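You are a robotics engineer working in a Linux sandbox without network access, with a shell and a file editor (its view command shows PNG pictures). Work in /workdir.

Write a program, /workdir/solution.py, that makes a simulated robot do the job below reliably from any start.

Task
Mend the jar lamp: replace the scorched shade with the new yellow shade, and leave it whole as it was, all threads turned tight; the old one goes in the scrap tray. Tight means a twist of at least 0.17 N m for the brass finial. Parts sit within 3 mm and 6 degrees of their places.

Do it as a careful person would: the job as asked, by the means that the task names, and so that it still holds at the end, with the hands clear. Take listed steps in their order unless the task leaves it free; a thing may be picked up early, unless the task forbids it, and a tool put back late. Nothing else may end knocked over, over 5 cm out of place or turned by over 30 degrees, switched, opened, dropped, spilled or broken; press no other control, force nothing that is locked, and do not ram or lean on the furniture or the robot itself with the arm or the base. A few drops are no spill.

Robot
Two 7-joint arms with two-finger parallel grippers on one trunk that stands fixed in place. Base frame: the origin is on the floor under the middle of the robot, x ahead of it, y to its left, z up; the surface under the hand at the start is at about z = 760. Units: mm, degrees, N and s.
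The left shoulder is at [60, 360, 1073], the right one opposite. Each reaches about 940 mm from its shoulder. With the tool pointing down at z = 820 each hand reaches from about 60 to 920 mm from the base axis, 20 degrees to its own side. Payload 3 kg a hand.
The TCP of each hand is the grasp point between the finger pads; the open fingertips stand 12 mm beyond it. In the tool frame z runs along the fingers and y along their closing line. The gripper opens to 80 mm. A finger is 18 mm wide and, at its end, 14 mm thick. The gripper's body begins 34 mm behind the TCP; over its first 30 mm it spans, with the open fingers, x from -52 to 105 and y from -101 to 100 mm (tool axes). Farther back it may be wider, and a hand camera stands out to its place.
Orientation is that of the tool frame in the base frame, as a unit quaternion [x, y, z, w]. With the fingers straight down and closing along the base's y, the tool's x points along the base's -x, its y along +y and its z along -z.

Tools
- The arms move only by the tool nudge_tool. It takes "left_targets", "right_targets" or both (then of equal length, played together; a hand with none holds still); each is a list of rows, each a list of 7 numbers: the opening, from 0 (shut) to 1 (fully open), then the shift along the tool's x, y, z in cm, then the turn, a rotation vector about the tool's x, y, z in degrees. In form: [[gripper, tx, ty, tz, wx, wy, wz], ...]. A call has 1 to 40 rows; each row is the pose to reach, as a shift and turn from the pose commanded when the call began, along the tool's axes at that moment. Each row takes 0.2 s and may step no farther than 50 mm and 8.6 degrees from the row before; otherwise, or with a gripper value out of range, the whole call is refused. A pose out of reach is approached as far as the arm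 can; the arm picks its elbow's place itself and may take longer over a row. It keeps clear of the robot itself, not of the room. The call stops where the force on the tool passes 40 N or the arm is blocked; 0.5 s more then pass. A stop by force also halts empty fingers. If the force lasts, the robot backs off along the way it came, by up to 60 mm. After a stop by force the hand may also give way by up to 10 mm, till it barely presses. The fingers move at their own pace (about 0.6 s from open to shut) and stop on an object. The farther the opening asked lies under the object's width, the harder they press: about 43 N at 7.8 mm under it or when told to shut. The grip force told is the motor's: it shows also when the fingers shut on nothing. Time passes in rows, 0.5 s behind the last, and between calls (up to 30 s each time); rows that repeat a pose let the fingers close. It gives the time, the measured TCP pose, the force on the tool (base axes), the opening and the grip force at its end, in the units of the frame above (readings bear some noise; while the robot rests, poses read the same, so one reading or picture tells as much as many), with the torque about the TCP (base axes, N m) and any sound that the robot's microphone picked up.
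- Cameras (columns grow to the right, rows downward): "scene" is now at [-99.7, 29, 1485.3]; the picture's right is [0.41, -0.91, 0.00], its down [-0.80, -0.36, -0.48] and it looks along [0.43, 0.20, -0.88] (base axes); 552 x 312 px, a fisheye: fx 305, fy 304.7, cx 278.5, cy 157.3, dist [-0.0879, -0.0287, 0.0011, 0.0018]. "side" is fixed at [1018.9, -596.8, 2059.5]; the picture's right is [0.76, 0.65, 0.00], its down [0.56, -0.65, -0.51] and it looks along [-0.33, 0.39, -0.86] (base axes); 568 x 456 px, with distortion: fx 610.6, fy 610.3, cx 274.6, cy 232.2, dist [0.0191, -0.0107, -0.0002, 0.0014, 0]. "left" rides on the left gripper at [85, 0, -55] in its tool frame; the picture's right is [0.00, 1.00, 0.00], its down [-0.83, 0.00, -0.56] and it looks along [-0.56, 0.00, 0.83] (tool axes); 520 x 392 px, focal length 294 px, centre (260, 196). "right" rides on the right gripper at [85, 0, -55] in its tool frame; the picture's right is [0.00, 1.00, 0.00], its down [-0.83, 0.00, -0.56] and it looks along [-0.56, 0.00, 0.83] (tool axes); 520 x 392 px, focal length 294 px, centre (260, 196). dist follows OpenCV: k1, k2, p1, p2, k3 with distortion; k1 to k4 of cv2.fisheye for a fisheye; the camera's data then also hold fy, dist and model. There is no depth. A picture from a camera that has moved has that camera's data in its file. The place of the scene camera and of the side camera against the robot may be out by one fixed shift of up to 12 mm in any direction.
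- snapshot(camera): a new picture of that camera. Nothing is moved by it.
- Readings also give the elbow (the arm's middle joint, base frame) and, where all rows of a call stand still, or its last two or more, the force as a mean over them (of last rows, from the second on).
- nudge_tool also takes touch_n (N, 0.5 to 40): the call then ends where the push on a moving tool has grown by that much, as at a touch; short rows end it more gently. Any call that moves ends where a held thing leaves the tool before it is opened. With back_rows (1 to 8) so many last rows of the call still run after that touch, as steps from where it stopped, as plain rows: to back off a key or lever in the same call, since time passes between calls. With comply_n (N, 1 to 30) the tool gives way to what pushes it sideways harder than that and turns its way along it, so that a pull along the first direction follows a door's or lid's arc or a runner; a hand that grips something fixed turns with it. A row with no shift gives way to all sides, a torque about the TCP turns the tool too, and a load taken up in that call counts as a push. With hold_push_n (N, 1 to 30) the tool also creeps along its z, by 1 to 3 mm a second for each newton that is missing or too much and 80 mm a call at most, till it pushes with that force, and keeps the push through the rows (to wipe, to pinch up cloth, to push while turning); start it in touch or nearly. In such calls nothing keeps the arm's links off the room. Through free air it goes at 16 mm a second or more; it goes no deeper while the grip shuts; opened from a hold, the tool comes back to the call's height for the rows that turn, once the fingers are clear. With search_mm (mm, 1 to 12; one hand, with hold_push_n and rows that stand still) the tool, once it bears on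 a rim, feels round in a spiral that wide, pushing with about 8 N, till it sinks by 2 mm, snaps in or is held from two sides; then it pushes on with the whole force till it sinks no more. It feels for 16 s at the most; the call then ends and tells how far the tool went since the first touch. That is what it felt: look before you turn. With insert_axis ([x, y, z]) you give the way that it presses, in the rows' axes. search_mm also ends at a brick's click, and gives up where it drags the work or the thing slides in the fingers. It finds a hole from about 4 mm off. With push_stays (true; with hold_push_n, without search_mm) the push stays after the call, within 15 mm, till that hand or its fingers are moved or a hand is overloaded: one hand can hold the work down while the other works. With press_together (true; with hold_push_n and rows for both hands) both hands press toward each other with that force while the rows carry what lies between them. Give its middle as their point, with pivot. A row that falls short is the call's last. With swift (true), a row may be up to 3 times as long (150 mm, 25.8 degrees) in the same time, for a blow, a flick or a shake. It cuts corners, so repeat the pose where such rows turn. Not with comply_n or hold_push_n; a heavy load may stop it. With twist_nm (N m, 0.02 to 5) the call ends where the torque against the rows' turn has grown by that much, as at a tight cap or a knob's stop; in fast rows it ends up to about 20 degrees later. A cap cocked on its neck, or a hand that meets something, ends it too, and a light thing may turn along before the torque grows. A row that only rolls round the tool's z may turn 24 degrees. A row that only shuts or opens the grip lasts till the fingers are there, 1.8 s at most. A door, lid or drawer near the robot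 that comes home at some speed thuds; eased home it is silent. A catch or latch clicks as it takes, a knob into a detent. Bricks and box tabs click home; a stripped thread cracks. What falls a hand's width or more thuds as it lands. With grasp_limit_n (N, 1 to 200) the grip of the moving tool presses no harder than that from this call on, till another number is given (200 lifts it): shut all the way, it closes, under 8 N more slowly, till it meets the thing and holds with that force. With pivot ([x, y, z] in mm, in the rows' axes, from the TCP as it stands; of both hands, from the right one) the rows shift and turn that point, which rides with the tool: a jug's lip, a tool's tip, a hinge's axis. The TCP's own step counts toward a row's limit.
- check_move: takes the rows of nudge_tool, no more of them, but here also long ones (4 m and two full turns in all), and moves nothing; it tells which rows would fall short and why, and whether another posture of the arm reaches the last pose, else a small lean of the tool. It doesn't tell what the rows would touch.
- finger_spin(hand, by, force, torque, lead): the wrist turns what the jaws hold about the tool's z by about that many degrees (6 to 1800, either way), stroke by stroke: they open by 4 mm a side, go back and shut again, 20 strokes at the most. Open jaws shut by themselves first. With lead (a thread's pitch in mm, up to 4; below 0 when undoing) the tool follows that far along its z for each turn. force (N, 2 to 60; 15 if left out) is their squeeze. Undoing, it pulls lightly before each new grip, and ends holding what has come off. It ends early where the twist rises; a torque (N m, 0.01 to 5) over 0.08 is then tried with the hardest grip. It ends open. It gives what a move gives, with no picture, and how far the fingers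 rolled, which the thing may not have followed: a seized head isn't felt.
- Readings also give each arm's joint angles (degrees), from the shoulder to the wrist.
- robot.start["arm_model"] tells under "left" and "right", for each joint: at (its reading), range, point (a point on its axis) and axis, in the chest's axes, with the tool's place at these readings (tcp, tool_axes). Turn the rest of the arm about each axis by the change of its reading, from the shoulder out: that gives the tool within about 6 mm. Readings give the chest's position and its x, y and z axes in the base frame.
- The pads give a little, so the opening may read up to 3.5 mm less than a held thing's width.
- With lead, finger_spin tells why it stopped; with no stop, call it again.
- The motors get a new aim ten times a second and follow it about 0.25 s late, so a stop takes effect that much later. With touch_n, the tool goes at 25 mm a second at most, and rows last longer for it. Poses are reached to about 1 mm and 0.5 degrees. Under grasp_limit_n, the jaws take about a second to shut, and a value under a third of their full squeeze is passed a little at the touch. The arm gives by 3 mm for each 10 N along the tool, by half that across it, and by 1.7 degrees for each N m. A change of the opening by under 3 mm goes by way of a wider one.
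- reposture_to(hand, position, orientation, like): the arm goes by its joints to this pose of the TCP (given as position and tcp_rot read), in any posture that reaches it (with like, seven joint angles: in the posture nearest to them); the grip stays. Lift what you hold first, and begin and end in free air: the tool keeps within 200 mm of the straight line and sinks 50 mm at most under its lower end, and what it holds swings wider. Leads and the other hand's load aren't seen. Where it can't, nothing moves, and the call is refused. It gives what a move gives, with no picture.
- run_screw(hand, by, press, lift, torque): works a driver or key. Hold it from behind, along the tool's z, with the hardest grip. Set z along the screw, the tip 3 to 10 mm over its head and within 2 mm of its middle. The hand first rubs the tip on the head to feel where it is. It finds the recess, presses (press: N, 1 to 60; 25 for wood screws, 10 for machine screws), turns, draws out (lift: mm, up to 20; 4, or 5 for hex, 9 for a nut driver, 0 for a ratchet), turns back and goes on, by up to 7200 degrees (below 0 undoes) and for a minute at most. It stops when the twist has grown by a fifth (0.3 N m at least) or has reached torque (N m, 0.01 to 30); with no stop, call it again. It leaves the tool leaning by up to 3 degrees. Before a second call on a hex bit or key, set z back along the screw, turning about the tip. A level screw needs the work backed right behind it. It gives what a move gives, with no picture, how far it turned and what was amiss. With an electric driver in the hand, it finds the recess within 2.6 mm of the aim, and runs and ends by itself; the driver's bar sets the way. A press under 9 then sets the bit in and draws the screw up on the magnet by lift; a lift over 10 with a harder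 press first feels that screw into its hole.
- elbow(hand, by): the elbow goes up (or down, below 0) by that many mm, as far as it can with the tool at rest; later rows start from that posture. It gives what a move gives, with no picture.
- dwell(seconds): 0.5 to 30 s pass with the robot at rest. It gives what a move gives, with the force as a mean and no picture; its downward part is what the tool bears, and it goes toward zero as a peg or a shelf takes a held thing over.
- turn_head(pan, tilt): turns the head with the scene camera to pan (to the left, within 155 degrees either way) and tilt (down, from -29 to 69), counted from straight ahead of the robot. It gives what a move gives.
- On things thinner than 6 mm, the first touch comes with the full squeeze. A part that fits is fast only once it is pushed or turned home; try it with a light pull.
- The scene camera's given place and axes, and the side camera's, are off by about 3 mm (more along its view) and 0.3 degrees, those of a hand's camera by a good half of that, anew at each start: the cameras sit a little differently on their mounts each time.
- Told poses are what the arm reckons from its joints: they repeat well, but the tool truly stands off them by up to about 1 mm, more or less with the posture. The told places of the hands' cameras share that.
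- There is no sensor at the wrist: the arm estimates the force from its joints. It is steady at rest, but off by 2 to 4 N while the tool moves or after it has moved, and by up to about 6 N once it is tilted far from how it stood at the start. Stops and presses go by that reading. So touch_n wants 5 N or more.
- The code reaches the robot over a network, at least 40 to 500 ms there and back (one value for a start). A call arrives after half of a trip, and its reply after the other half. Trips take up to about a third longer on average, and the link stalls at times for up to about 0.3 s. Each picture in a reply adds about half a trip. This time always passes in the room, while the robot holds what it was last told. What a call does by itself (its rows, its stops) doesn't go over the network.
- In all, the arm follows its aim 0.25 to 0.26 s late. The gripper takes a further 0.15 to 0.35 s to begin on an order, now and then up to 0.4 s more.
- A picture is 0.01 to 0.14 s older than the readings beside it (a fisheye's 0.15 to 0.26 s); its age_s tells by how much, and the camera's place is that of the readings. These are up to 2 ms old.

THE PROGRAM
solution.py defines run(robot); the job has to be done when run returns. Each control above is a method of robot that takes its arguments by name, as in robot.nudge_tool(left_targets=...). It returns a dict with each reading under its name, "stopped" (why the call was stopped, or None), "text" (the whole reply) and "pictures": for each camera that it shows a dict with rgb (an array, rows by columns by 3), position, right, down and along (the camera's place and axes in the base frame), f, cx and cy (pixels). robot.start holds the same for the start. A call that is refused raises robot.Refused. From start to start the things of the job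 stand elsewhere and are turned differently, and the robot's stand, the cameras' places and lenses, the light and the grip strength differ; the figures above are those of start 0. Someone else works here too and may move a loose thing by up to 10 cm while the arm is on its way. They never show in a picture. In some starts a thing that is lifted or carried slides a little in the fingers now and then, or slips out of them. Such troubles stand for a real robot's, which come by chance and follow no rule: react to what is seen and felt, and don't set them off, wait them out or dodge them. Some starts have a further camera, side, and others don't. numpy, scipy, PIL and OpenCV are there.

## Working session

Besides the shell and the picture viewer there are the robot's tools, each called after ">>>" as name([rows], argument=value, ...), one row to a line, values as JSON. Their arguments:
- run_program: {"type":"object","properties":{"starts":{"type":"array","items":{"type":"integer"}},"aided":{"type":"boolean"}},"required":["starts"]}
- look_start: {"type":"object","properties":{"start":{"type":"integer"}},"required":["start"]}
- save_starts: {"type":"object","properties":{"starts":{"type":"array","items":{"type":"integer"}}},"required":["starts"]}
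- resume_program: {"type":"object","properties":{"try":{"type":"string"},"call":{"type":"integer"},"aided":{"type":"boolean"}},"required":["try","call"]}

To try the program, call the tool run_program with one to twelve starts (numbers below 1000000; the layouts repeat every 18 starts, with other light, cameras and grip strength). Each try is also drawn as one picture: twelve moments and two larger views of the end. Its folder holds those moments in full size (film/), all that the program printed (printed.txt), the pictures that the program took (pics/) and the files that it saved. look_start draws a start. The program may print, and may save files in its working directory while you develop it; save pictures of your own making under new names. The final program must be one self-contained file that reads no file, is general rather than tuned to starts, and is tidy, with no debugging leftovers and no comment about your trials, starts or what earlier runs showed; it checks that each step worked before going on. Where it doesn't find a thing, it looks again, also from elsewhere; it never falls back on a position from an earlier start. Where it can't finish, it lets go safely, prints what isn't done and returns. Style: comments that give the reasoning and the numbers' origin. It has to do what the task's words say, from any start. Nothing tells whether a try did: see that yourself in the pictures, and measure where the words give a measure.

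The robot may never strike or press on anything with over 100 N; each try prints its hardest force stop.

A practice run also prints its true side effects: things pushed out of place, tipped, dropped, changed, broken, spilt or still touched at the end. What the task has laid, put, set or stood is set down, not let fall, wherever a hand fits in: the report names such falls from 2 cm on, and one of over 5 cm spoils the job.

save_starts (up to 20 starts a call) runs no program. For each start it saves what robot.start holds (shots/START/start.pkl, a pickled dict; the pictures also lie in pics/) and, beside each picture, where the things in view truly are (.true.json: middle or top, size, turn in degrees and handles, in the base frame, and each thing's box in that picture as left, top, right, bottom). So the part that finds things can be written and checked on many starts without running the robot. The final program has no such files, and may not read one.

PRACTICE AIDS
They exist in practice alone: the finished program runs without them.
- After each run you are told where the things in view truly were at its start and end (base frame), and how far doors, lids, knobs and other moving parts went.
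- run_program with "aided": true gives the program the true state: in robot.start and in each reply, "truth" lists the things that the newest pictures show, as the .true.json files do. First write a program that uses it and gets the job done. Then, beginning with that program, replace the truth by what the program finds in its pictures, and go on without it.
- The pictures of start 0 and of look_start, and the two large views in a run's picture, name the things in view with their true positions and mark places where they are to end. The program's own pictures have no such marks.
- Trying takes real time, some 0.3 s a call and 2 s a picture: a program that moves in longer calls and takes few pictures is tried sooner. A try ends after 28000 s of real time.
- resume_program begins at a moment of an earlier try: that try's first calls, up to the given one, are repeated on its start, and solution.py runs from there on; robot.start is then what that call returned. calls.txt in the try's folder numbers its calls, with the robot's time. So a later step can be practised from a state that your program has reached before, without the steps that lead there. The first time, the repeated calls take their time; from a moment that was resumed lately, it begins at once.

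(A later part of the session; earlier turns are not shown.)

>>> run_program(starts=[424,425,426,427,428,429,430,431,432,433,434,435])

```text
start 424: the program ran to its end; ended at 624 s after 461 calls; force stops 0; side effects: none; picture: runs/034_start424/film.png
truly, at the start (base frame, mm): blue jar lamp middle [757.0, 16.0, 849.0], turned -125.0 degrees; yellow shade middle [675.0, 332.0, 805.0], turned -139.0 degrees; brass finial middle [757.0, 16.0, 944.0], turned -125.0 degrees; scorched shade middle [757.0, 16.0, 890.0], turned -125.0 degrees; scrap tray top [679.0, -191.0, 764.0], turned -88.0 degrees; scrap tray middle [679.0, -191.0, 780.0], turned -88.0 degrees
truly, at the end (base frame, mm): blue jar lamp middle [758.0, 16.0, 849.0], turned -125.0 degrees; yellow shade middle [758.0, 16.0, 890.0], turned 114.0 degrees; brass finial middle [758.0, 16.0, 944.0], turned 129.0 degrees; scorched shade middle [680.0, -191.0, 809.0], turned 90.0 degrees; scrap tray top [679.0, -191.0, 764.0], turned -88.0 degrees
truly, parts that move: peg lever turns from 0 (shut) to 15 (open) degrees: 7.3 at the start, 7.3 to 7.3 on the way, 7.3 at the end; peg lever turns from 0 (shut) to 15 (open) degrees: 7.3 at the start, 7.3 to 7.3 on the way, 7.3 at the end; peg lever turns from 0 (shut) to 15 (open) degrees: -0 at the start, -0 to -0 on the way, -0 at the end; peg lever turns from 0 (shut) to 15 (open) degrees: -0 at the start, -0 to -0 on the way, -0 at the end; peg lever turns from 0 (shut) to 15 (open) degrees: -0 at the start, -0 to -0 on the way, -0 at the end; peg lever turns from 0 (shut) to 15 (open) degrees: -0 at the start, -0 to -0 on the way, -0 at the end; peg lever turns from 0 (shut) to 15 (open) degrees: -0 at the start, -0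 to -0 on the way, -0 at the end; peg lever turns from 0 (shut) to 15 (open) degrees: -0 at the start, -0 to -0 on the way, -0 at the end
Done: find the lamp, the yellow shade and the tray.
Done: take the finial off.
Done: put the scorched shade in the tray.
Done: seat the yellow shade on the lamp.
The finial stood a twist of 0.35 N m.
Done: screw the finial on tight.
Done: check the lamp.
calls 461 views 70 t 624.0

start 425: the program ran to its end; ended at 686 s after 482 calls; force stops 0; side effects: none; picture: runs/034_start425/film.png
truly, at the start (base frame, mm): blue jar lamp middle [615.0, 48.0, 849.0], turned -98.0 degrees; yellow shade middle [651.0, 369.0, 805.0], turned 132.0 degrees; brass finial middle [615.0, 48.0, 944.0], turned -98.0 degrees; scorched shade middle [615.0, 48.0, 890.0], turned -98.0 degrees; scrap tray top [651.0, -291.0, 764.0], turned -75.0 degrees; scrap tray middle [651.0, -291.0, 780.0], turned -75.0 degrees; tucking tool middle [836.0, 318.0, 765.0], turned -65.0 degrees
truly, at the end (base frame, mm): blue jar lamp middle [615.0, 48.0, 849.0], turned -98.0 degrees; yellow shade middle [615.0, 48.0, 890.0], turned 21.0 degrees; brass finial middle [615.0, 48.0, 944.0], turned 40.0 degrees; scorched shade middle [649.0, -289.0, 809.0], turned -30.0 degrees; scrap tray top [651.0, -291.0, 764.0], turned -75.0 degrees
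truly, parts that move: peg lever turns from 0 (shut) to 15 (open) degrees: -0 at the start, -0 to -0 on the way, -0 at the end; peg lever turns from 0 (shut) to 15 (open) degrees: 7.3 at the start, 7.3 to 7.3 on the way, 7.3 at the end; peg lever turns from 0 (shut) to 15 (open) degrees: 7.3 at the start, 7.3 to 7.3 on the way, 7.3 at the end; peg lever turns from 0 (shut) to 15 (open) degrees: -0 at the start, -0 to -0 on the way, -0 at the end; peg lever turns from 0 (shut) to 15 (open) degrees: -0 at the start, -0 to -0 on the way, -0 at the end; peg lever turns from 0 (shut) to 15 (open) degrees: -0 at the start, -0 to -0 on the way, -0 at the end; peg lever turns from 0 (shut) to 15 (open) degrees: -0 at the start, -0 to -0 on the way, -0 at the end; peg lever turns from 0 (shut) to 15 (open) degrees: -0 at the start, -0 to -0 on the way, -0 at the end
Done: find the lamp, the yellow shade and the tray.
Done: take the finial off.
Done: put the scorched shade in the tray.
Done: seat the yellow shade on the lamp.
The finial stood a twist of 0.46 N m.
Done: screw the finial on tight.
Done: check the lamp.
calls 482 views 74 t 685.7

start 426: the program ran to its end; ended at 592 s after 373 calls; force stops 0; side effects: none; picture: runs/034_start426/film.png
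truly, at the start (base frame, mm): blue jar lamp middle [773.0, -45.0, 849.0], turned -135.0 degrees; yellow shade middle [702.0, 234.0, 805.0], turned -24.0 degrees; brass finial middle [773.0, -45.0, 944.0], turned -135.0 degrees; scorched shade middle [773.0, -45.0, 890.0], turned -135.0 degrees; scrap tray top [694.0, -358.0, 764.0], turned -90.0 degrees; scrap tray middle [694.0, -358.0, 780.0], turned -90.0 degrees
truly, at the end (base frame, mm): blue jar lamp middle [774.0, -46.0, 849.0], turned -134.0 degrees; yellow shade middle [775.0, -45.0, 890.0], turned -134.0 degrees; brass finial middle [766.0, -212.0, 777.0], turned 1.0 degrees; scorched shade middle [695.0, -359.0, 809.0], turned 75.0 degrees; scrap tray top [694.0, -358.0, 764.0], turned -90.0 degrees
truly, parts that move: peg lever turns from 0 (shut) to 15 (open) degrees: 7.3 at the start, 7.3 to 7.3 on the way, 7.3 at the end; peg lever turns from 0 (shut) to 15 (open) degrees: 7.3 at the start, 7.3 to 7.3 on the way, 7.3 at the end; peg lever turns from 0 (shut) to 15 (open) degrees: -0 at the start, -0 to -0 on the way, -0 at the end; peg lever turns from 0 (shut) to 15 (open) degrees: -0 at the start, -0 to -0 on the way, -0 at the end; peg lever turns from 0 (shut) to 15 (open) degrees: -0 at the start, -0 to -0 on the way, -0 at the end; peg lever turns from 0 (shut) to 15 (open) degrees: -0 at the start, -0 to -0 on the way, -0 at the end; peg lever turns from 0 (shut) to 15 (open) degrees: -0 at the start, -0 to -0 on the way, -0 at the end; peg lever turns from 0 (shut) to 15 (open) degrees: -0 at the start, -0 to -0 on the way, -0 at the end
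Done: find the lamp, the yellow shade and the tray.
Done: take the finial off.
Done: put the scorched shade in the tray.
Done: seat the yellow shade on the lamp.
Setback: the finial has been moved.
Setback: the finial has been moved.
Setback: the finial has been moved.
Setback: the finial has been moved.
Setback: the finial has been moved.
Setback: the finial has been moved.
Setback: the finial has been moved.
Setback: the finial has been moved.
Stopped, as the finial has been moved. Not done: screw the finial on tight; check the lamp.
calls 373 views 65 t 592.0

start 427: the program ran to its end; ended at 679 s after 452 calls; force stops 0; side effects: none; picture: runs/034_start427/film.png
truly, at the start (base frame, mm): blue jar lamp middle [699.0, 15.0, 849.0], turned -102.0 degrees; yellow shade middle [701.0, 223.0, 805.0], turned -99.0 degrees; brass finial middle [699.0, 15.0, 944.0], turned -102.0 degrees; scorched shade middle [699.0, 15.0, 890.0], turned -102.0 degrees; scrap tray top [704.0, -462.0, 764.0], turned -102.0 degrees
truly, at the end (base frame, mm): blue jar lamp middle [699.0, 13.0, 849.0], turned -101.0 degrees; yellow shade middle [700.0, 14.0, 890.0], turned 137.0 degrees; brass finial middle [699.0, 13.0, 944.0], turned -153.0 degrees; scorched shade middle [701.0, -458.0, 809.0], turned -165.0 degrees; scrap tray top [704.0, -462.0, 764.0], turned -102.0 degrees
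truly, parts that move: peg lever turns from 0 (shut) to 15 (open) degrees: 7.3 at the start, 7.3 to 7.3 on the way, 7.3 at the end; peg lever turns from 0 (shut) to 15 (open) degrees: 7.3 at the start, 7.3 to 7.3 on the way, 7.3 at the end; peg lever turns from 0 (shut) to 15 (open) degrees: -0 at the start, -0 to -0 on the way, -0 at the end; peg lever turns from 0 (shut) to 15 (open) degrees: -0 at the start, -0 to -0 on the way, -0 at the end; peg lever turns from 0 (shut) to 15 (open) degrees: -0 at the start, -0 to -0 on the way, -0 at the end; peg lever turns from 0 (shut) to 15 (open) degrees: -0 at the start, -0 to -0 on the way, -0 at the end; peg lever turns from 0 (shut) to 15 (open) degrees: -0 at the start, -0 to -0 on the way, -0 at the end; peg lever turns from 0 (shut) to 15 (open) degrees: -0 at the start, -0 to -0 on the way, -0 at the end
Done: find the lamp, the yellow shade and the tray.
Done: take the finial off.
Done: put the scorched shade in the tray.
Done: seat the yellow shade on the lamp.
The finial stood a twist of 0.27 N m.
Done: screw the finial on tight.
Done: check the lamp.
calls 452 views 62 t 679.1

start 428: the program ran to its end; ended at 712 s after 459 calls; force stops 0; side effects: none; picture: runs/034_start428/film.png
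truly, at the start (base frame, mm): blue jar lamp middle [804.0, -77.0, 849.0], turned 179.0 degrees; yellow shade middle [617.0, 1.0, 805.0], turned -130.0 degrees; brass finial middle [804.0, -77.0, 944.0], turned 179.0 degrees; scorched shade middle [804.0, -77.0, 890.0], turned 179.0 degrees; scrap tray top [656.0, -462.0, 764.0], turned -101.0 degrees; scrap tray middle [656.0, -462.0, 780.0], turned -101.0 degrees
truly, at the end (base frame, mm): blue jar lamp middle [806.0, -75.0, 849.0], turned 175.0 degrees; yellow shade middle [806.0, -74.0, 890.0], turned 55.0 degrees; brass finial middle [806.0, -75.0, 944.0], turned -115.0 degrees; scorched shade middle [656.0, -459.0, 809.0], turned 74.0 degrees; scrap tray top [656.0, -462.0, 764.0], turned -101.0 degrees
truly, parts that move: peg lever turns from 0 (shut) to 15 (open) degrees: 7.3 at the start, 7.3 to 7.3 on the way, 7.3 at the end; peg lever turns from 0 (shut) to 15 (open) degrees: 7.3 at the start, 7.3 to 7.3 on the way, 7.3 at the end; peg lever turns from 0 (shut) to 15 (open) degrees: -0 at the start, -0 to -0 on the way, -0 at the end; peg lever turns from 0 (shut) to 15 (open) degrees: -0 at the start, -0 to -0 on the way, -0 at the end; peg lever turns from 0 (shut) to 15 (open) degrees: 7.3 at the start, 7.3 to 7.3 on the way, 7.3 at the end; peg lever turns from 0 (shut) to 15 (open) degrees: -0 at the start, -0 to -0 on the way, -0 at the end; peg lever turns from 0 (shut) to 15 (open) degrees: -0 at the start, -0 to -0 on the way, -0 at the end; peg lever turns from 0 (shut) to 15 (open) degrees: -0 at the start, -0 to -0 on the way, -0 at the end
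Done: find the lamp, the yellow shade and the tray.
Done: take the finial off.
Done: put the scorched shade in the tray.
Done: seat the yellow shade on the lamp.
The finial stood a twist of 0.25 N m.
Done: screw the finial on tight.
Done: check the lamp.
calls 459 views 74 t 712.0

start 429: the program ran to its end; ended at 563 s after 399 calls; force stops 0; side effects: none; picture: runs/034_start429/film.png
truly, at the start (base frame, mm): blue jar lamp middle [674.0, -45.0, 849.0], turned -43.0 degrees; yellow shade middle [592.0, 237.0, 805.0], turned -180.0 degrees; brass finial middle [674.0, -45.0, 944.0], turned -43.0 degrees; scorched shade middle [674.0, -45.0, 890.0], turned -43.0 degrees; scrap tray top [563.0, -306.0, 764.0], turned -76.0 degrees; scrap tray middle [563.0, -306.0, 780.0], turned -76.0 degrees
truly, at the end (base frame, mm): blue jar lamp middle [674.0, -43.0, 849.0], turned -45.0 degrees; yellow shade middle [674.0, -42.0, 890.0], turned 73.0 degrees; brass finial middle [674.0, -43.0, 944.0], turned -87.0 degrees; scorched shade middle [564.0, -307.0, 809.0], turned -150.0 degrees; scrap tray top [563.0, -306.0, 764.0], turned -76.0 degrees
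truly, parts that move: peg lever turns from 0 (shut) to 15 (open) degrees: 7.3 at the start, 7.3 to 7.3 on the way, 7.3 at the end; peg lever turns from 0 (shut) to 15 (open) degrees: 7.3 at the start, 7.3 to 7.3 on the way, 7.3 at the end; peg lever turns from 0 (shut) to 15 (open) degrees: -0 at the start, -0 to -0 on the way, -0 at the end; peg lever turns from 0 (shut) to 15 (open) degrees: -0 at the start, -0 to -0 on the way, -0 at the end; peg lever turns from 0 (shut) to 15 (open) degrees: 7.3 at the start, 7.3 to 7.3 on the way, 7.3 at the end; peg lever turns from 0 (shut) to 15 (open) degrees: -0 at the start, -0 to -0 on the way, -0 at the end; peg lever turns from 0 (shut) to 15 (open) degrees: -0 at the start, -0 to -0 on the way, -0 at the end; peg lever turns from 0 (shut) to 15 (open) degrees: -0 at the start, -0 to -0 on the way, -0 at the end
Done: find the lamp, the yellow shade and the tray.
Done: take the finial off.
Done: put the scorched shade in the tray.
Done: seat the yellow shade on the lamp.
The finial stood a twist of 0.37 N m.
Done: screw the finial on tight.
Done: check the lamp.
calls 399 views 59 t 562.9

start 430: the program ran to its end; ended at 722 s after 521 calls; force stops 0; side effects: none; picture: runs/034_start430/film.png
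truly, at the start (base frame, mm): blue jar lamp middle [611.0, 44.0, 849.0], turned -29.0 degrees; yellow shade middle [642.0, 319.0, 805.0], turned 126.0 degrees; brass finial middle [611.0, 44.0, 944.0], turned -29.0 degrees; scorched shade middle [611.0, 44.0, 890.0], turned -29.0 degrees; scrap tray top [620.0, -255.0, 764.0], turned -103.0 degrees; scrap tray middle [620.0, -255.0, 780.0], turned -103.0 degrees; clothes peg middle [819.0, -175.0, 765.0], turned 78.0 degrees; peg lever middle [826.0, -173.0, 765.0], turned to -0.0 degrees (shut 0.0, open 15.0); clothes peg middle [957.0, -39.0, 910.0], turned 16.0 degrees; clothes peg middle [814.0, -330.0, 765.0], turned 60.0 degrees; peg lever middle [962.0, -44.0, 907.0], turned to 7.3 degrees (shut 0.0, open 15.0); peg lever middle [821.0, -330.0, 765.0], turned to -0.0 degrees (shut 0.0, open 15.0)
truly, at the end (base frame, mm): blue jar lamp middle [611.0, 43.0, 849.0], turned -29.0 degrees; yellow shade middle [612.0, 43.0, 890.0], turned 90.0 degrees; brass finial middle [611.0, 43.0, 944.0], turned 112.0 degrees; scorched shade middle [617.0, -255.0, 809.0], turned -30.0 degrees; scrap tray top [620.0, -255.0, 764.0], turned -103.0 degrees
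truly, parts that move: peg lever turns from 0 (shut) to 15 (open) degrees: -0 at the start, -0 to -0 on the way, -0 at the end; peg lever turns from 0 (shut) to 15 (open) degrees: 7.3 at the start, 7.3 to 7.3 on the way, 7.3 at the end; peg lever turns from 0 (shut) to 15 (open) degrees: -0 at the start, -0 to -0 on the way, -0 at the end; peg lever turns from 0 (shut) to 15 (open) degrees: 7.3 at the start, 7.3 to 7.3 on the way, 7.3 at the end; peg lever turns from 0 (shut) to 15 (open) degrees: -0 at the start, -0 to -0 on the way, -0 at the end; kit box lid turns from 0 (shut) to 170 (open) degrees: 0 at the start, 0 to 0 on the way, 0 at the end; peg lever turns from 0 (shut) to 15 (open) degrees: -0 at the start, -0 to -0 on the way, -0 at the end; peg lever turns from 0 (shut) to 15 (open) degrees: -0 at the start, -0 to -0 on the way, -0 at the end
Done: find the lamp, the yellow shade and the tray.
Setback: the finial has left the fingers.
Done: take the finial off.
Done: put the scorched shade in the tray.
Setback: the yellow shade has left the fingers.
Done: seat the yellow shade on the lamp.
The finial stood a twist of 0.38 N m.
Done: screw the finial on tight.
Done: check the lamp.
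calls 521 views 66 t 722.3

start 431: the program ran to its end; ended at 794 s after 526 calls; force stops 0; side effects: none; picture: runs/034_start431/film.png
truly, at the start (base frame, mm): blue jar lamp middle [749.0, 0.0, 849.0], turned -127.0 degrees; yellow shade middle [650.0, 354.0, 805.0], turned 141.0 degrees; brass finial middle [749.0, 0.0, 944.0], turned -127.0 degrees; scorched shade middle [749.0, 0.0, 890.0], turned -127.0 degrees; scrap tray top [748.0, -321.0, 764.0], turned -84.0 degrees
truly, at the end (base frame, mm): blue jar lamp middle [749.0, 1.0, 849.0], turned -128.0 degrees; yellow shade middle [750.0, 1.0, 890.0], turned -8.0 degrees; brass finial middle [749.0, 1.0, 944.0], turned 155.0 degrees; scorched shade middle [748.0, -321.0, 809.0], turned 75.0 degrees; scrap tray top [748.0, -321.0, 764.0], turned -84.0 degrees
truly, parts that move: peg lever turns from 0 (shut) to 15 (open) degrees: 7.3 at the start, 7.3 to 7.3 on the way, 7.3 at the end; peg lever turns from 0 (shut) to 15 (open) degrees: -0 at the start, -0 to -0 on the way, -0 at the end; peg lever turns from 0 (shut) to 15 (open) degrees: 7.3 at the start, 7.3 to 7.3 on the way, 7.3 at the end; peg lever turns from 0 (shut) to 15 (open) degrees: -0 at the start, -0 to -0 on the way, -0 at the end; peg lever turns from 0 (shut) to 15 (open) degrees: -0 at the start, -0 to -0 on the way, -0 at the end; peg lever turns from 0 (shut) to 15 (open) degrees: -0 at the start, -0 to -0 on the way, -0 at the end; peg lever turns from 0 (shut) to 15 (open) degrees: -0 at the start, -0 to -0 on the way, -0 at the end; peg lever turns from 0 (shut) to 15 (open) degrees: -0 at the start, -0 to -0 on the way, -0 at the end
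Done: find the lamp, the yellow shade and the tray.
Done: take the finial off.
Done: put the scorched shade in the tray.
Done: seat the yellow shade on the lamp.
Setback: the finial has been moved.
The finial stood a twist of 0.34 N m.
Done: screw the finial on tight.
Done: check the lamp.
calls 526 views 89 t 793.7

start 432: the program ran to its end; ended at 667 s after 450 calls; force stops 0; side effects: none; picture: runs/034_start432/film.png
truly, at the start (base frame, mm): blue jar lamp middle [601.0, -41.0, 849.0], turned -105.0 degrees; yellow shade middle [648.0, 373.0, 805.0], turned -134.0 degrees; brass finial middle [601.0, -41.0, 944.0], turned -105.0 degrees; scorched shade middle [601.0, -41.0, 890.0], turned -105.0 degrees; scrap tray top [611.0, -317.0, 764.0], turned -84.0 degrees; scrap tray middle [611.0, -317.0, 780.0], turned -84.0 degrees
truly, at the end (base frame, mm): blue jar lamp middle [601.0, -39.0, 849.0], turned -108.0 degrees; yellow shade middle [601.0, -38.0, 890.0], turned 131.0 degrees; brass finial middle [601.0, -39.0, 944.0], turned 171.0 degrees; scorched shade middle [609.0, -320.0, 809.0], turned -150.0 degrees; scrap tray top [611.0, -317.0, 764.0], turned -84.0 degrees
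truly, parts that move: peg lever turns from 0 (shut) to 15 (open) degrees: -0 at the start, -0 to -0 on the way, -0 at the end; peg lever turns from 0 (shut) to 15 (open) degrees: 7.3 at the start, 7.3 to 7.3 on the way, 7.3 at the end; peg lever turns from 0 (shut) to 15 (open) degrees: 7.3 at the start, 7.3 to 7.3 on the way, 7.3 at the end; peg lever turns from 0 (shut) to 15 (open) degrees: -0 at the start, -0 to -0 on the way, -0 at the end; peg lever turns from 0 (shut) to 15 (open) degrees: -0 at the start, -0 to -0 on the way, -0 at the end; peg lever turns from 0 (shut) to 15 (open) degrees: -0 at the start, -0 to -0 on the way, -0 at the end; peg lever turns from 0 (shut) to 15 (open) degrees: -0 at the start, -0 to -0 on the way, -0 at the end; peg lever turns from 0 (shut) to 15 (open) degrees: -0 at the start, -0 to -0 on the way, -0 at the end
Done: find the lamp, the yellow shade and the tray.
Done: take the finial off.
Done: put the scorched shade in the tray.
Done: seat the yellow shade on the lamp.
The finial stood a twist of 0.34 N m.
Done: screw the finial on tight.
Done: check the lamp.
calls 450 views 67 t 666.7

start 433: the program ran to its end; ended at 694 s after 461 calls; force stops 0; side effects: none; picture: runs/034_start433/film.png
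truly, at the start (base frame, mm): blue jar lamp middle [638.0, -61.0, 849.0], turned -84.0 degrees; yellow shade middle [540.0, 153.0, 805.0], turned 142.0 degrees; brass finial middle [638.0, -61.0, 944.0], turned -84.0 degrees; scorched shade middle [638.0, -61.0, 890.0], turned -84.0 degrees; scrap tray top [545.0, -354.0, 764.0], turned -99.0 degrees; nozzle cap middle [972.0, 243.0, 934.0], turned -63.0 degrees
truly, at the end (base frame, mm): blue jar lamp middle [640.0, -60.0, 849.0], turned -86.0 degrees; yellow shade middle [641.0, -60.0, 890.0], turned 33.0 degrees; brass finial middle [640.0, -60.0, 944.0], turned 157.0 degrees; scorched shade middle [544.0, -354.0, 809.0], turned -45.0 degrees; scrap tray top [545.0, -354.0, 764.0], turned -99.0 degrees
truly, parts that move: peg lever turns from 0 (shut) to 15 (open) degrees: 7.3 at the start, 7.3 to 7.3 on the way, 7.3 at the end; peg lever turns from 0 (shut) to 15 (open) degrees: -0 at the start, -0 to -0 on the way, -0 at the end; peg lever turns from 0 (shut) to 15 (open) degrees: 7.3 at the start, 7.3 to 7.3 on the way, 7.3 at the end; peg lever turns from 0 (shut) to 15 (open) degrees: -0 at the start, -0 to -0 on the way, -0 at the end; peg lever turns from 0 (shut) to 15 (open) degrees: -0 at the start, -0 to -0 on the way, -0 at the end; peg lever turns from 0 (shut) to 15 (open) degrees: -0 at the start, -0 to -0 on the way, -0 at the end; peg lever turns from 0 (shut) to 15 (open) degrees: -0 at the start, -0 to -0 on the way, -0 at the end; peg lever turns from 0 (shut) to 15 (open) degrees: -0 at the start, -0 to -0 on the way, -0 at the end
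Done: find the lamp, the yellow shade and the tray.
Done: take the finial off.
Done: put the scorched shade in the tray.
Setback: the yellow shade has left the fingers.
Done: seat the yellow shade on the lamp.
The finial stood a twist of 0.28 N m.
Done: screw the finial on tight.
Done: check the lamp.
calls 461 views 69 t 694.0

start 434: the program ran to its end; ended at 892 s after 539 calls; force stops 0; side effects: none; picture: runs/034_start434/film.png
truly, at the start (base frame, mm): blue jar lamp middle [553.0, 173.0, 849.0], turned -56.0 degrees; yellow shade middle [507.0, 404.0, 805.0], turned -95.0 degrees; brass finial middle [553.0, 173.0, 944.0], turned -56.0 degrees; scorched shade middle [553.0, 173.0, 890.0], turned -56.0 degrees; scrap tray top [543.0, -253.0, 764.0], turned -82.0 degrees; clothes peg middle [857.0, 11.0, 910.0], turned 16.0 degrees; peg lever middle [862.0, 6.0, 907.0], turned to 7.3 degrees (shut 0.0, open 15.0); clothes peg middle [912.0, -141.0, 939.0], turned 26.0 degrees; peg lever middle [913.0, -135.0, 934.0], turned to 7.3 degrees (shut 0.0, open 15.0); clothes peg middle [719.0, -125.0, 765.0], turned 78.0 degrees; peg lever middle [726.0, -123.0, 765.0], turned to -0.0 degrees (shut 0.0, open 15.0); scrap tray middle [543.0, -253.0, 780.0], turned -82.0 degrees; peg lever middle [858.0, 15.0, 847.0], turned to 7.3 degrees (shut 0.0, open 15.0); clothes peg middle [853.0, 21.0, 846.0], turned 19.0 degrees; clothes peg middle [790.0, -162.0, 774.0], turned 22.0 degrees; front fabric margin middle [902.0, -70.0, 860.0], its own corners [[884.0, 5.0, 797.0], [886.0, 1.0, 794.0], [869.0, -5.0, 793.0], [867.0, -1.0, 796.0]], 37% lying open
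truly, at the end (base frame, mm): blue jar lamp middle [553.0, 173.0, 849.0], turned -56.0 degrees; yellow shade middle [553.0, 173.0, 890.0], turned -177.0 degrees; brass finial middle [553.0, 173.0, 944.0], turned 153.0 degrees; scorched shade middle [542.0, -254.0, 809.0], turned -150.0 degrees; scrap tray top [543.0, -253.0, 764.0], turned -82.0 degrees
truly, parts that move: peg lever turns from 0 (shut) to 15 (open) degrees: 7.3 at the start, 7.3 to 7.3 on the way, 7.3 at the end; peg lever turns from 0 (shut) to 15 (open) degrees: 7.3 at the start, 7.3 to 7.3 on the way, 7.3 at the end; peg lever turns from 0 (shut) to 15 (open) degrees: -0 at the start, -0 to -0 on the way, -0 at the end; peg lever turns from 0 (shut) to 15 (open) degrees: 7.3 at the start, 7.3 to 7.3 on the way, 7.3 at the end; peg lever turns from 0 (shut) to 15 (open) degrees: -0 at the start, -0 to -0 on the way, -0 at the end; peg lever turns from 0 (shut) to 15 (open) degrees: -0 at the start, -0 to -0 on the way, -0 at the end; peg lever turns from 0 (shut) to 15 (open) degrees: -0 at the start, -0 to -0 on the way, -0 at the end; peg lever turns from 0 (shut) to 15 (open) degrees: -0 at the start, -0 to -0 on the way, -0 at the end
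Done: find the lamp, the yellow shade and the tray.
Done: take the finial off.
Done: put the scorched shade in the tray.
Done: seat the yellow shade on the lamp.
The finial stood a twist of 0.31 N m.
Done: screw the finial on tight.
Done: check the lamp.
calls 539 views 96 t 891.5

start 435: the program ran to its end; ended at 583 s after 442 calls; force stops 0; side effects: none; picture: runs/034_start435/film.png
truly, at the start (base frame, mm): blue jar lamp middle [505.0, 131.0, 849.0], turned -95.0 degrees; yellow shade middle [607.0, 375.0, 805.0], turned -32.0 degrees; brass finial middle [505.0, 131.0, 944.0], turned -95.0 degrees; scorched shade middle [505.0, 131.0, 890.0], turned -95.0 degrees; scrap tray top [575.0, -190.0, 764.0], turned -113.0 degrees; scrap tray middle [575.0, -190.0, 780.0], turned -113.0 degrees
truly, at the end (base frame, mm): blue jar lamp middle [506.0, 130.0, 849.0], turned -95.0 degrees; yellow shade middle [505.0, 131.0, 890.0], turned 144.0 degrees; brass finial middle [506.0, 130.0, 944.0], turned 139.0 degrees; scorched shade middle [573.0, -190.0, 809.0], turned -150.0 degrees; scrap tray top [575.0, -190.0, 764.0], turned -113.0 degrees
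truly, parts that move: peg lever turns from 0 (shut) to 15 (open) degrees: 7.3 at the start, 7.3 to 7.3 on the way, 7.3 at the end; peg lever turns from 0 (shut) to 15 (open) degrees: -0 at the start, -0 to -0 on the way, -0 at the end; peg lever turns from 0 (shut) to 15 (open) degrees: 7.3 at the start, 7.3 to 7.3 on the way, 7.3 at the end; peg lever turns from 0 (shut) to 15 (open) degrees: -0 at the start, -0 to -0 on the way, -0 at the end; peg lever turns from 0 (shut) to 15 (open) degrees: -0 at the start, -0 to -0 on the way, -0 at the end; peg lever turns from 0 (shut) to 15 (open) degrees: -0 at the start, -0 to -0 on the way, -0 at the end; peg lever turns from 0 (shut) to 15 (open) degrees: 7.3 at the start, 7.3 to 7.3 on the way, 7.3 at the end; peg lever turns from 0 (shut) to 15 (open) degrees: -0 at the start, -0 to -0 on the way, -0 at the end
Done: find the lamp, the yellow shade and the tray.
Done: take the finial off.
Done: put the scorched shade in the tray.
Done: seat the yellow shade on the lamp.
The finial stood a twist of 0.28 N m.
Done: screw the finial on tight.
Done: check the lamp.
calls 442 views 63 t 582.7
```

```bash
cd /workdir && ls && cat runs/034_start426/printed.txt | head -50 && grep -B1 -E "settle_finial|find_finial " runs/034_start426/log.txt | tail -80
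```

```text
build.sh
dev
pics
runs
shots
solution.py
src
start0
v
Done: find the lamp, the yellow shade and the tray.
Done: take the finial off.
Done: put the scorched shade in the tray.
Done: seat the yellow shade on the lamp.
Setback: the finial has been moved.
Setback: the finial has been moved.
Setback: the finial has been moved.
Setback: the finial has been moved.
Setback: the finial has been moved.
Setback: the finial has been moved.
Setback: the finial has been moved.
Setback: the finial has been moved.
Stopped, as the finial has been moved. Not done: screw the finial on tight; check the lamp.
calls 373 views 65 t 592.0
[ 350.6] #233 snapshot right view 38
[ 350.6]     find_finial 0.77 (790.4,-209.9,760.0) yaw 1.8 tilt 0.0 | 0.62 (792.6,-216.4,793.8) yaw -150.3 tilt 161.0 | 0.58 (791.2,-212.5,793.8) yaw -178.9 tilt 161.0 (4.0s)
--
[ 364.1] #239 snapshot right view 39
[ 364.1]     settle_finial -0.93 (782.4,-213.8,760.0) yaw -0.1 tilt 0.0 (0.0s)
--
[ 376.6] #249 snapshot right view 41
[ 376.6]     find_finial 0.90 (733.9,-224.0,760.0) yaw -1.0 tilt 0.0 | 0.79 (737.8,-226.5,793.8) yaw -70.1 tilt 161.0 | 0.73 (736.0,-226.8,793.8) yaw -84.5 tilt 161.0 (3.8s)
--
[ 385.9] #254 snapshot right view 42
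[ 385.9]     find_finial 0.75 (727.4,-215.1,790.8) yaw 149.4 tilt 143.0 | 0.73 (730.1,-220.7,760.0) yaw 0.4 tilt 0.0 | 0.72 (732.6,-224.5,793.8) yaw -148.2 tilt 161.0 (3.6s)
--
[ 397.8] #261 snapshot right view 43
[ 397.8]     settle_finial 0.29 (722.8,-211.6,790.8) yaw 140.9 tilt 143.0 (0.0s)
--
[ 409.7] #271 snapshot right view 45
[ 409.7]     find_finial 0.73 (736.5,-217.6,793.8) yaw 95.3 tilt 161.0 | 0.73 (731.4,-220.4,793.8) yaw 145.3 tilt 161.0 | 0.71 (732.8,-216.4,760.0) yaw 0.1 tilt 0.0 (4.8s)
--
[ 421.6] #277 snapshot right view 46
[ 421.6]     settle_finial 0.40 (735.2,-222.0,793.8) yaw 99.3 tilt 161.0 (0.0s)
--
[ 454.3] #297 snapshot right view 48
[ 454.3]     find_finial 0.70 (770.1,-214.4,760.0) yaw 0.2 tilt 0.0 | 0.70 (770.5,-219.8,790.8) yaw -56.7 tilt 143.0 | 0.66 (770.3,-211.1,793.8) yaw -8.7 tilt 161.0 (4.0s)
--
[ 461.6] #300 snapshot right view 49
[ 461.6]     settle_finial 0.16 (768.1,-220.8,760.0) yaw 0.0 tilt 0.0 (0.0s)
--
[ 475.2] #310 snapshot right view 51
[ 475.2]     find_finial 0.67 (770.8,-213.1,760.0) yaw 1.8 tilt 0.0 | 0.64 (769.5,-209.7,793.8) yaw 8.7 tilt 161.0 | 0.64 (766.1,-216.6,793.8) yaw -62.9 tilt 161.0 (5.4s)
--
[ 487.3] #315 snapshot right view 52
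[ 487.3]     settle_finial 0.17 (768.5,-211.6,760.0) yaw 3.8 tilt 0.0 (0.0s)
--
[ 500.1] #325 snapshot right view 54
[ 500.1]     find_finial 0.67 (771.1,-213.2,760.0) yaw 1.9 tilt 0.0 | 0.64 (769.5,-209.6,793.8) yaw 10.5 tilt 161.0 | 0.61 (764.7,-216.5,793.8) yaw -65.7 tilt 161.0 (5.6s)
--
[ 512.4] #330 snapshot right view 55
[ 512.4]     settle_finial 0.19 (767.2,-220.4,760.0) yaw -0.4 tilt 0.0 (0.0s)
--
[ 526.9] #340 snapshot right view 57
[ 526.9]     find_finial 0.67 (761.9,-213.9,760.0) yaw 2.3 tilt 0.0 | 0.65 (768.0,-217.0,793.8) yaw -102.8 tilt 161.0 | 0.58 (758.8,-217.2,790.8) yaw -145.3 tilt 143.0 (5.6s)
--
[ 536.9] #343 snapshot right view 58
[ 536.9]     settle_finial 0.23 (766.0,-220.8,760.0) yaw 2.0 tilt 0.0 (0.0s)
--
[ 550.9] #353 snapshot right view 60
[ 550.9]     find_finial 0.62 (760.8,-214.0,760.0) yaw -0.1 tilt 0.0 | 0.62 (767.7,-217.3,793.8) yaw -104.5 tilt 161.0 | 0.60 (756.3,-212.6,790.8) yaw -166.2 tilt 143.0 (5.3s)
--
[ 563.7] #358 snapshot right view 61
[ 563.7]     settle_finial 0.30 (769.1,-219.5,760.0) yaw -1.5 tilt 0.0 (0.0s)
--
[ 576.5] #368 snapshot right view 63
[ 576.5]     find_finial 0.70 (770.7,-213.1,760.0) yaw -0.0 tilt 0.0 | 0.66 (770.1,-209.3,793.8) yaw 9.7 tilt 161.0 | 0.64 (767.0,-215.3,793.8) yaw -53.7 tilt 161.0 (4.6s)
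--
[ 585.0] #371 snapshot right view 64
[ 585.0]     settle_finial 0.25 (767.8,-219.8,760.0) yaw 1.3 tilt 0.0 (0.0s)
```

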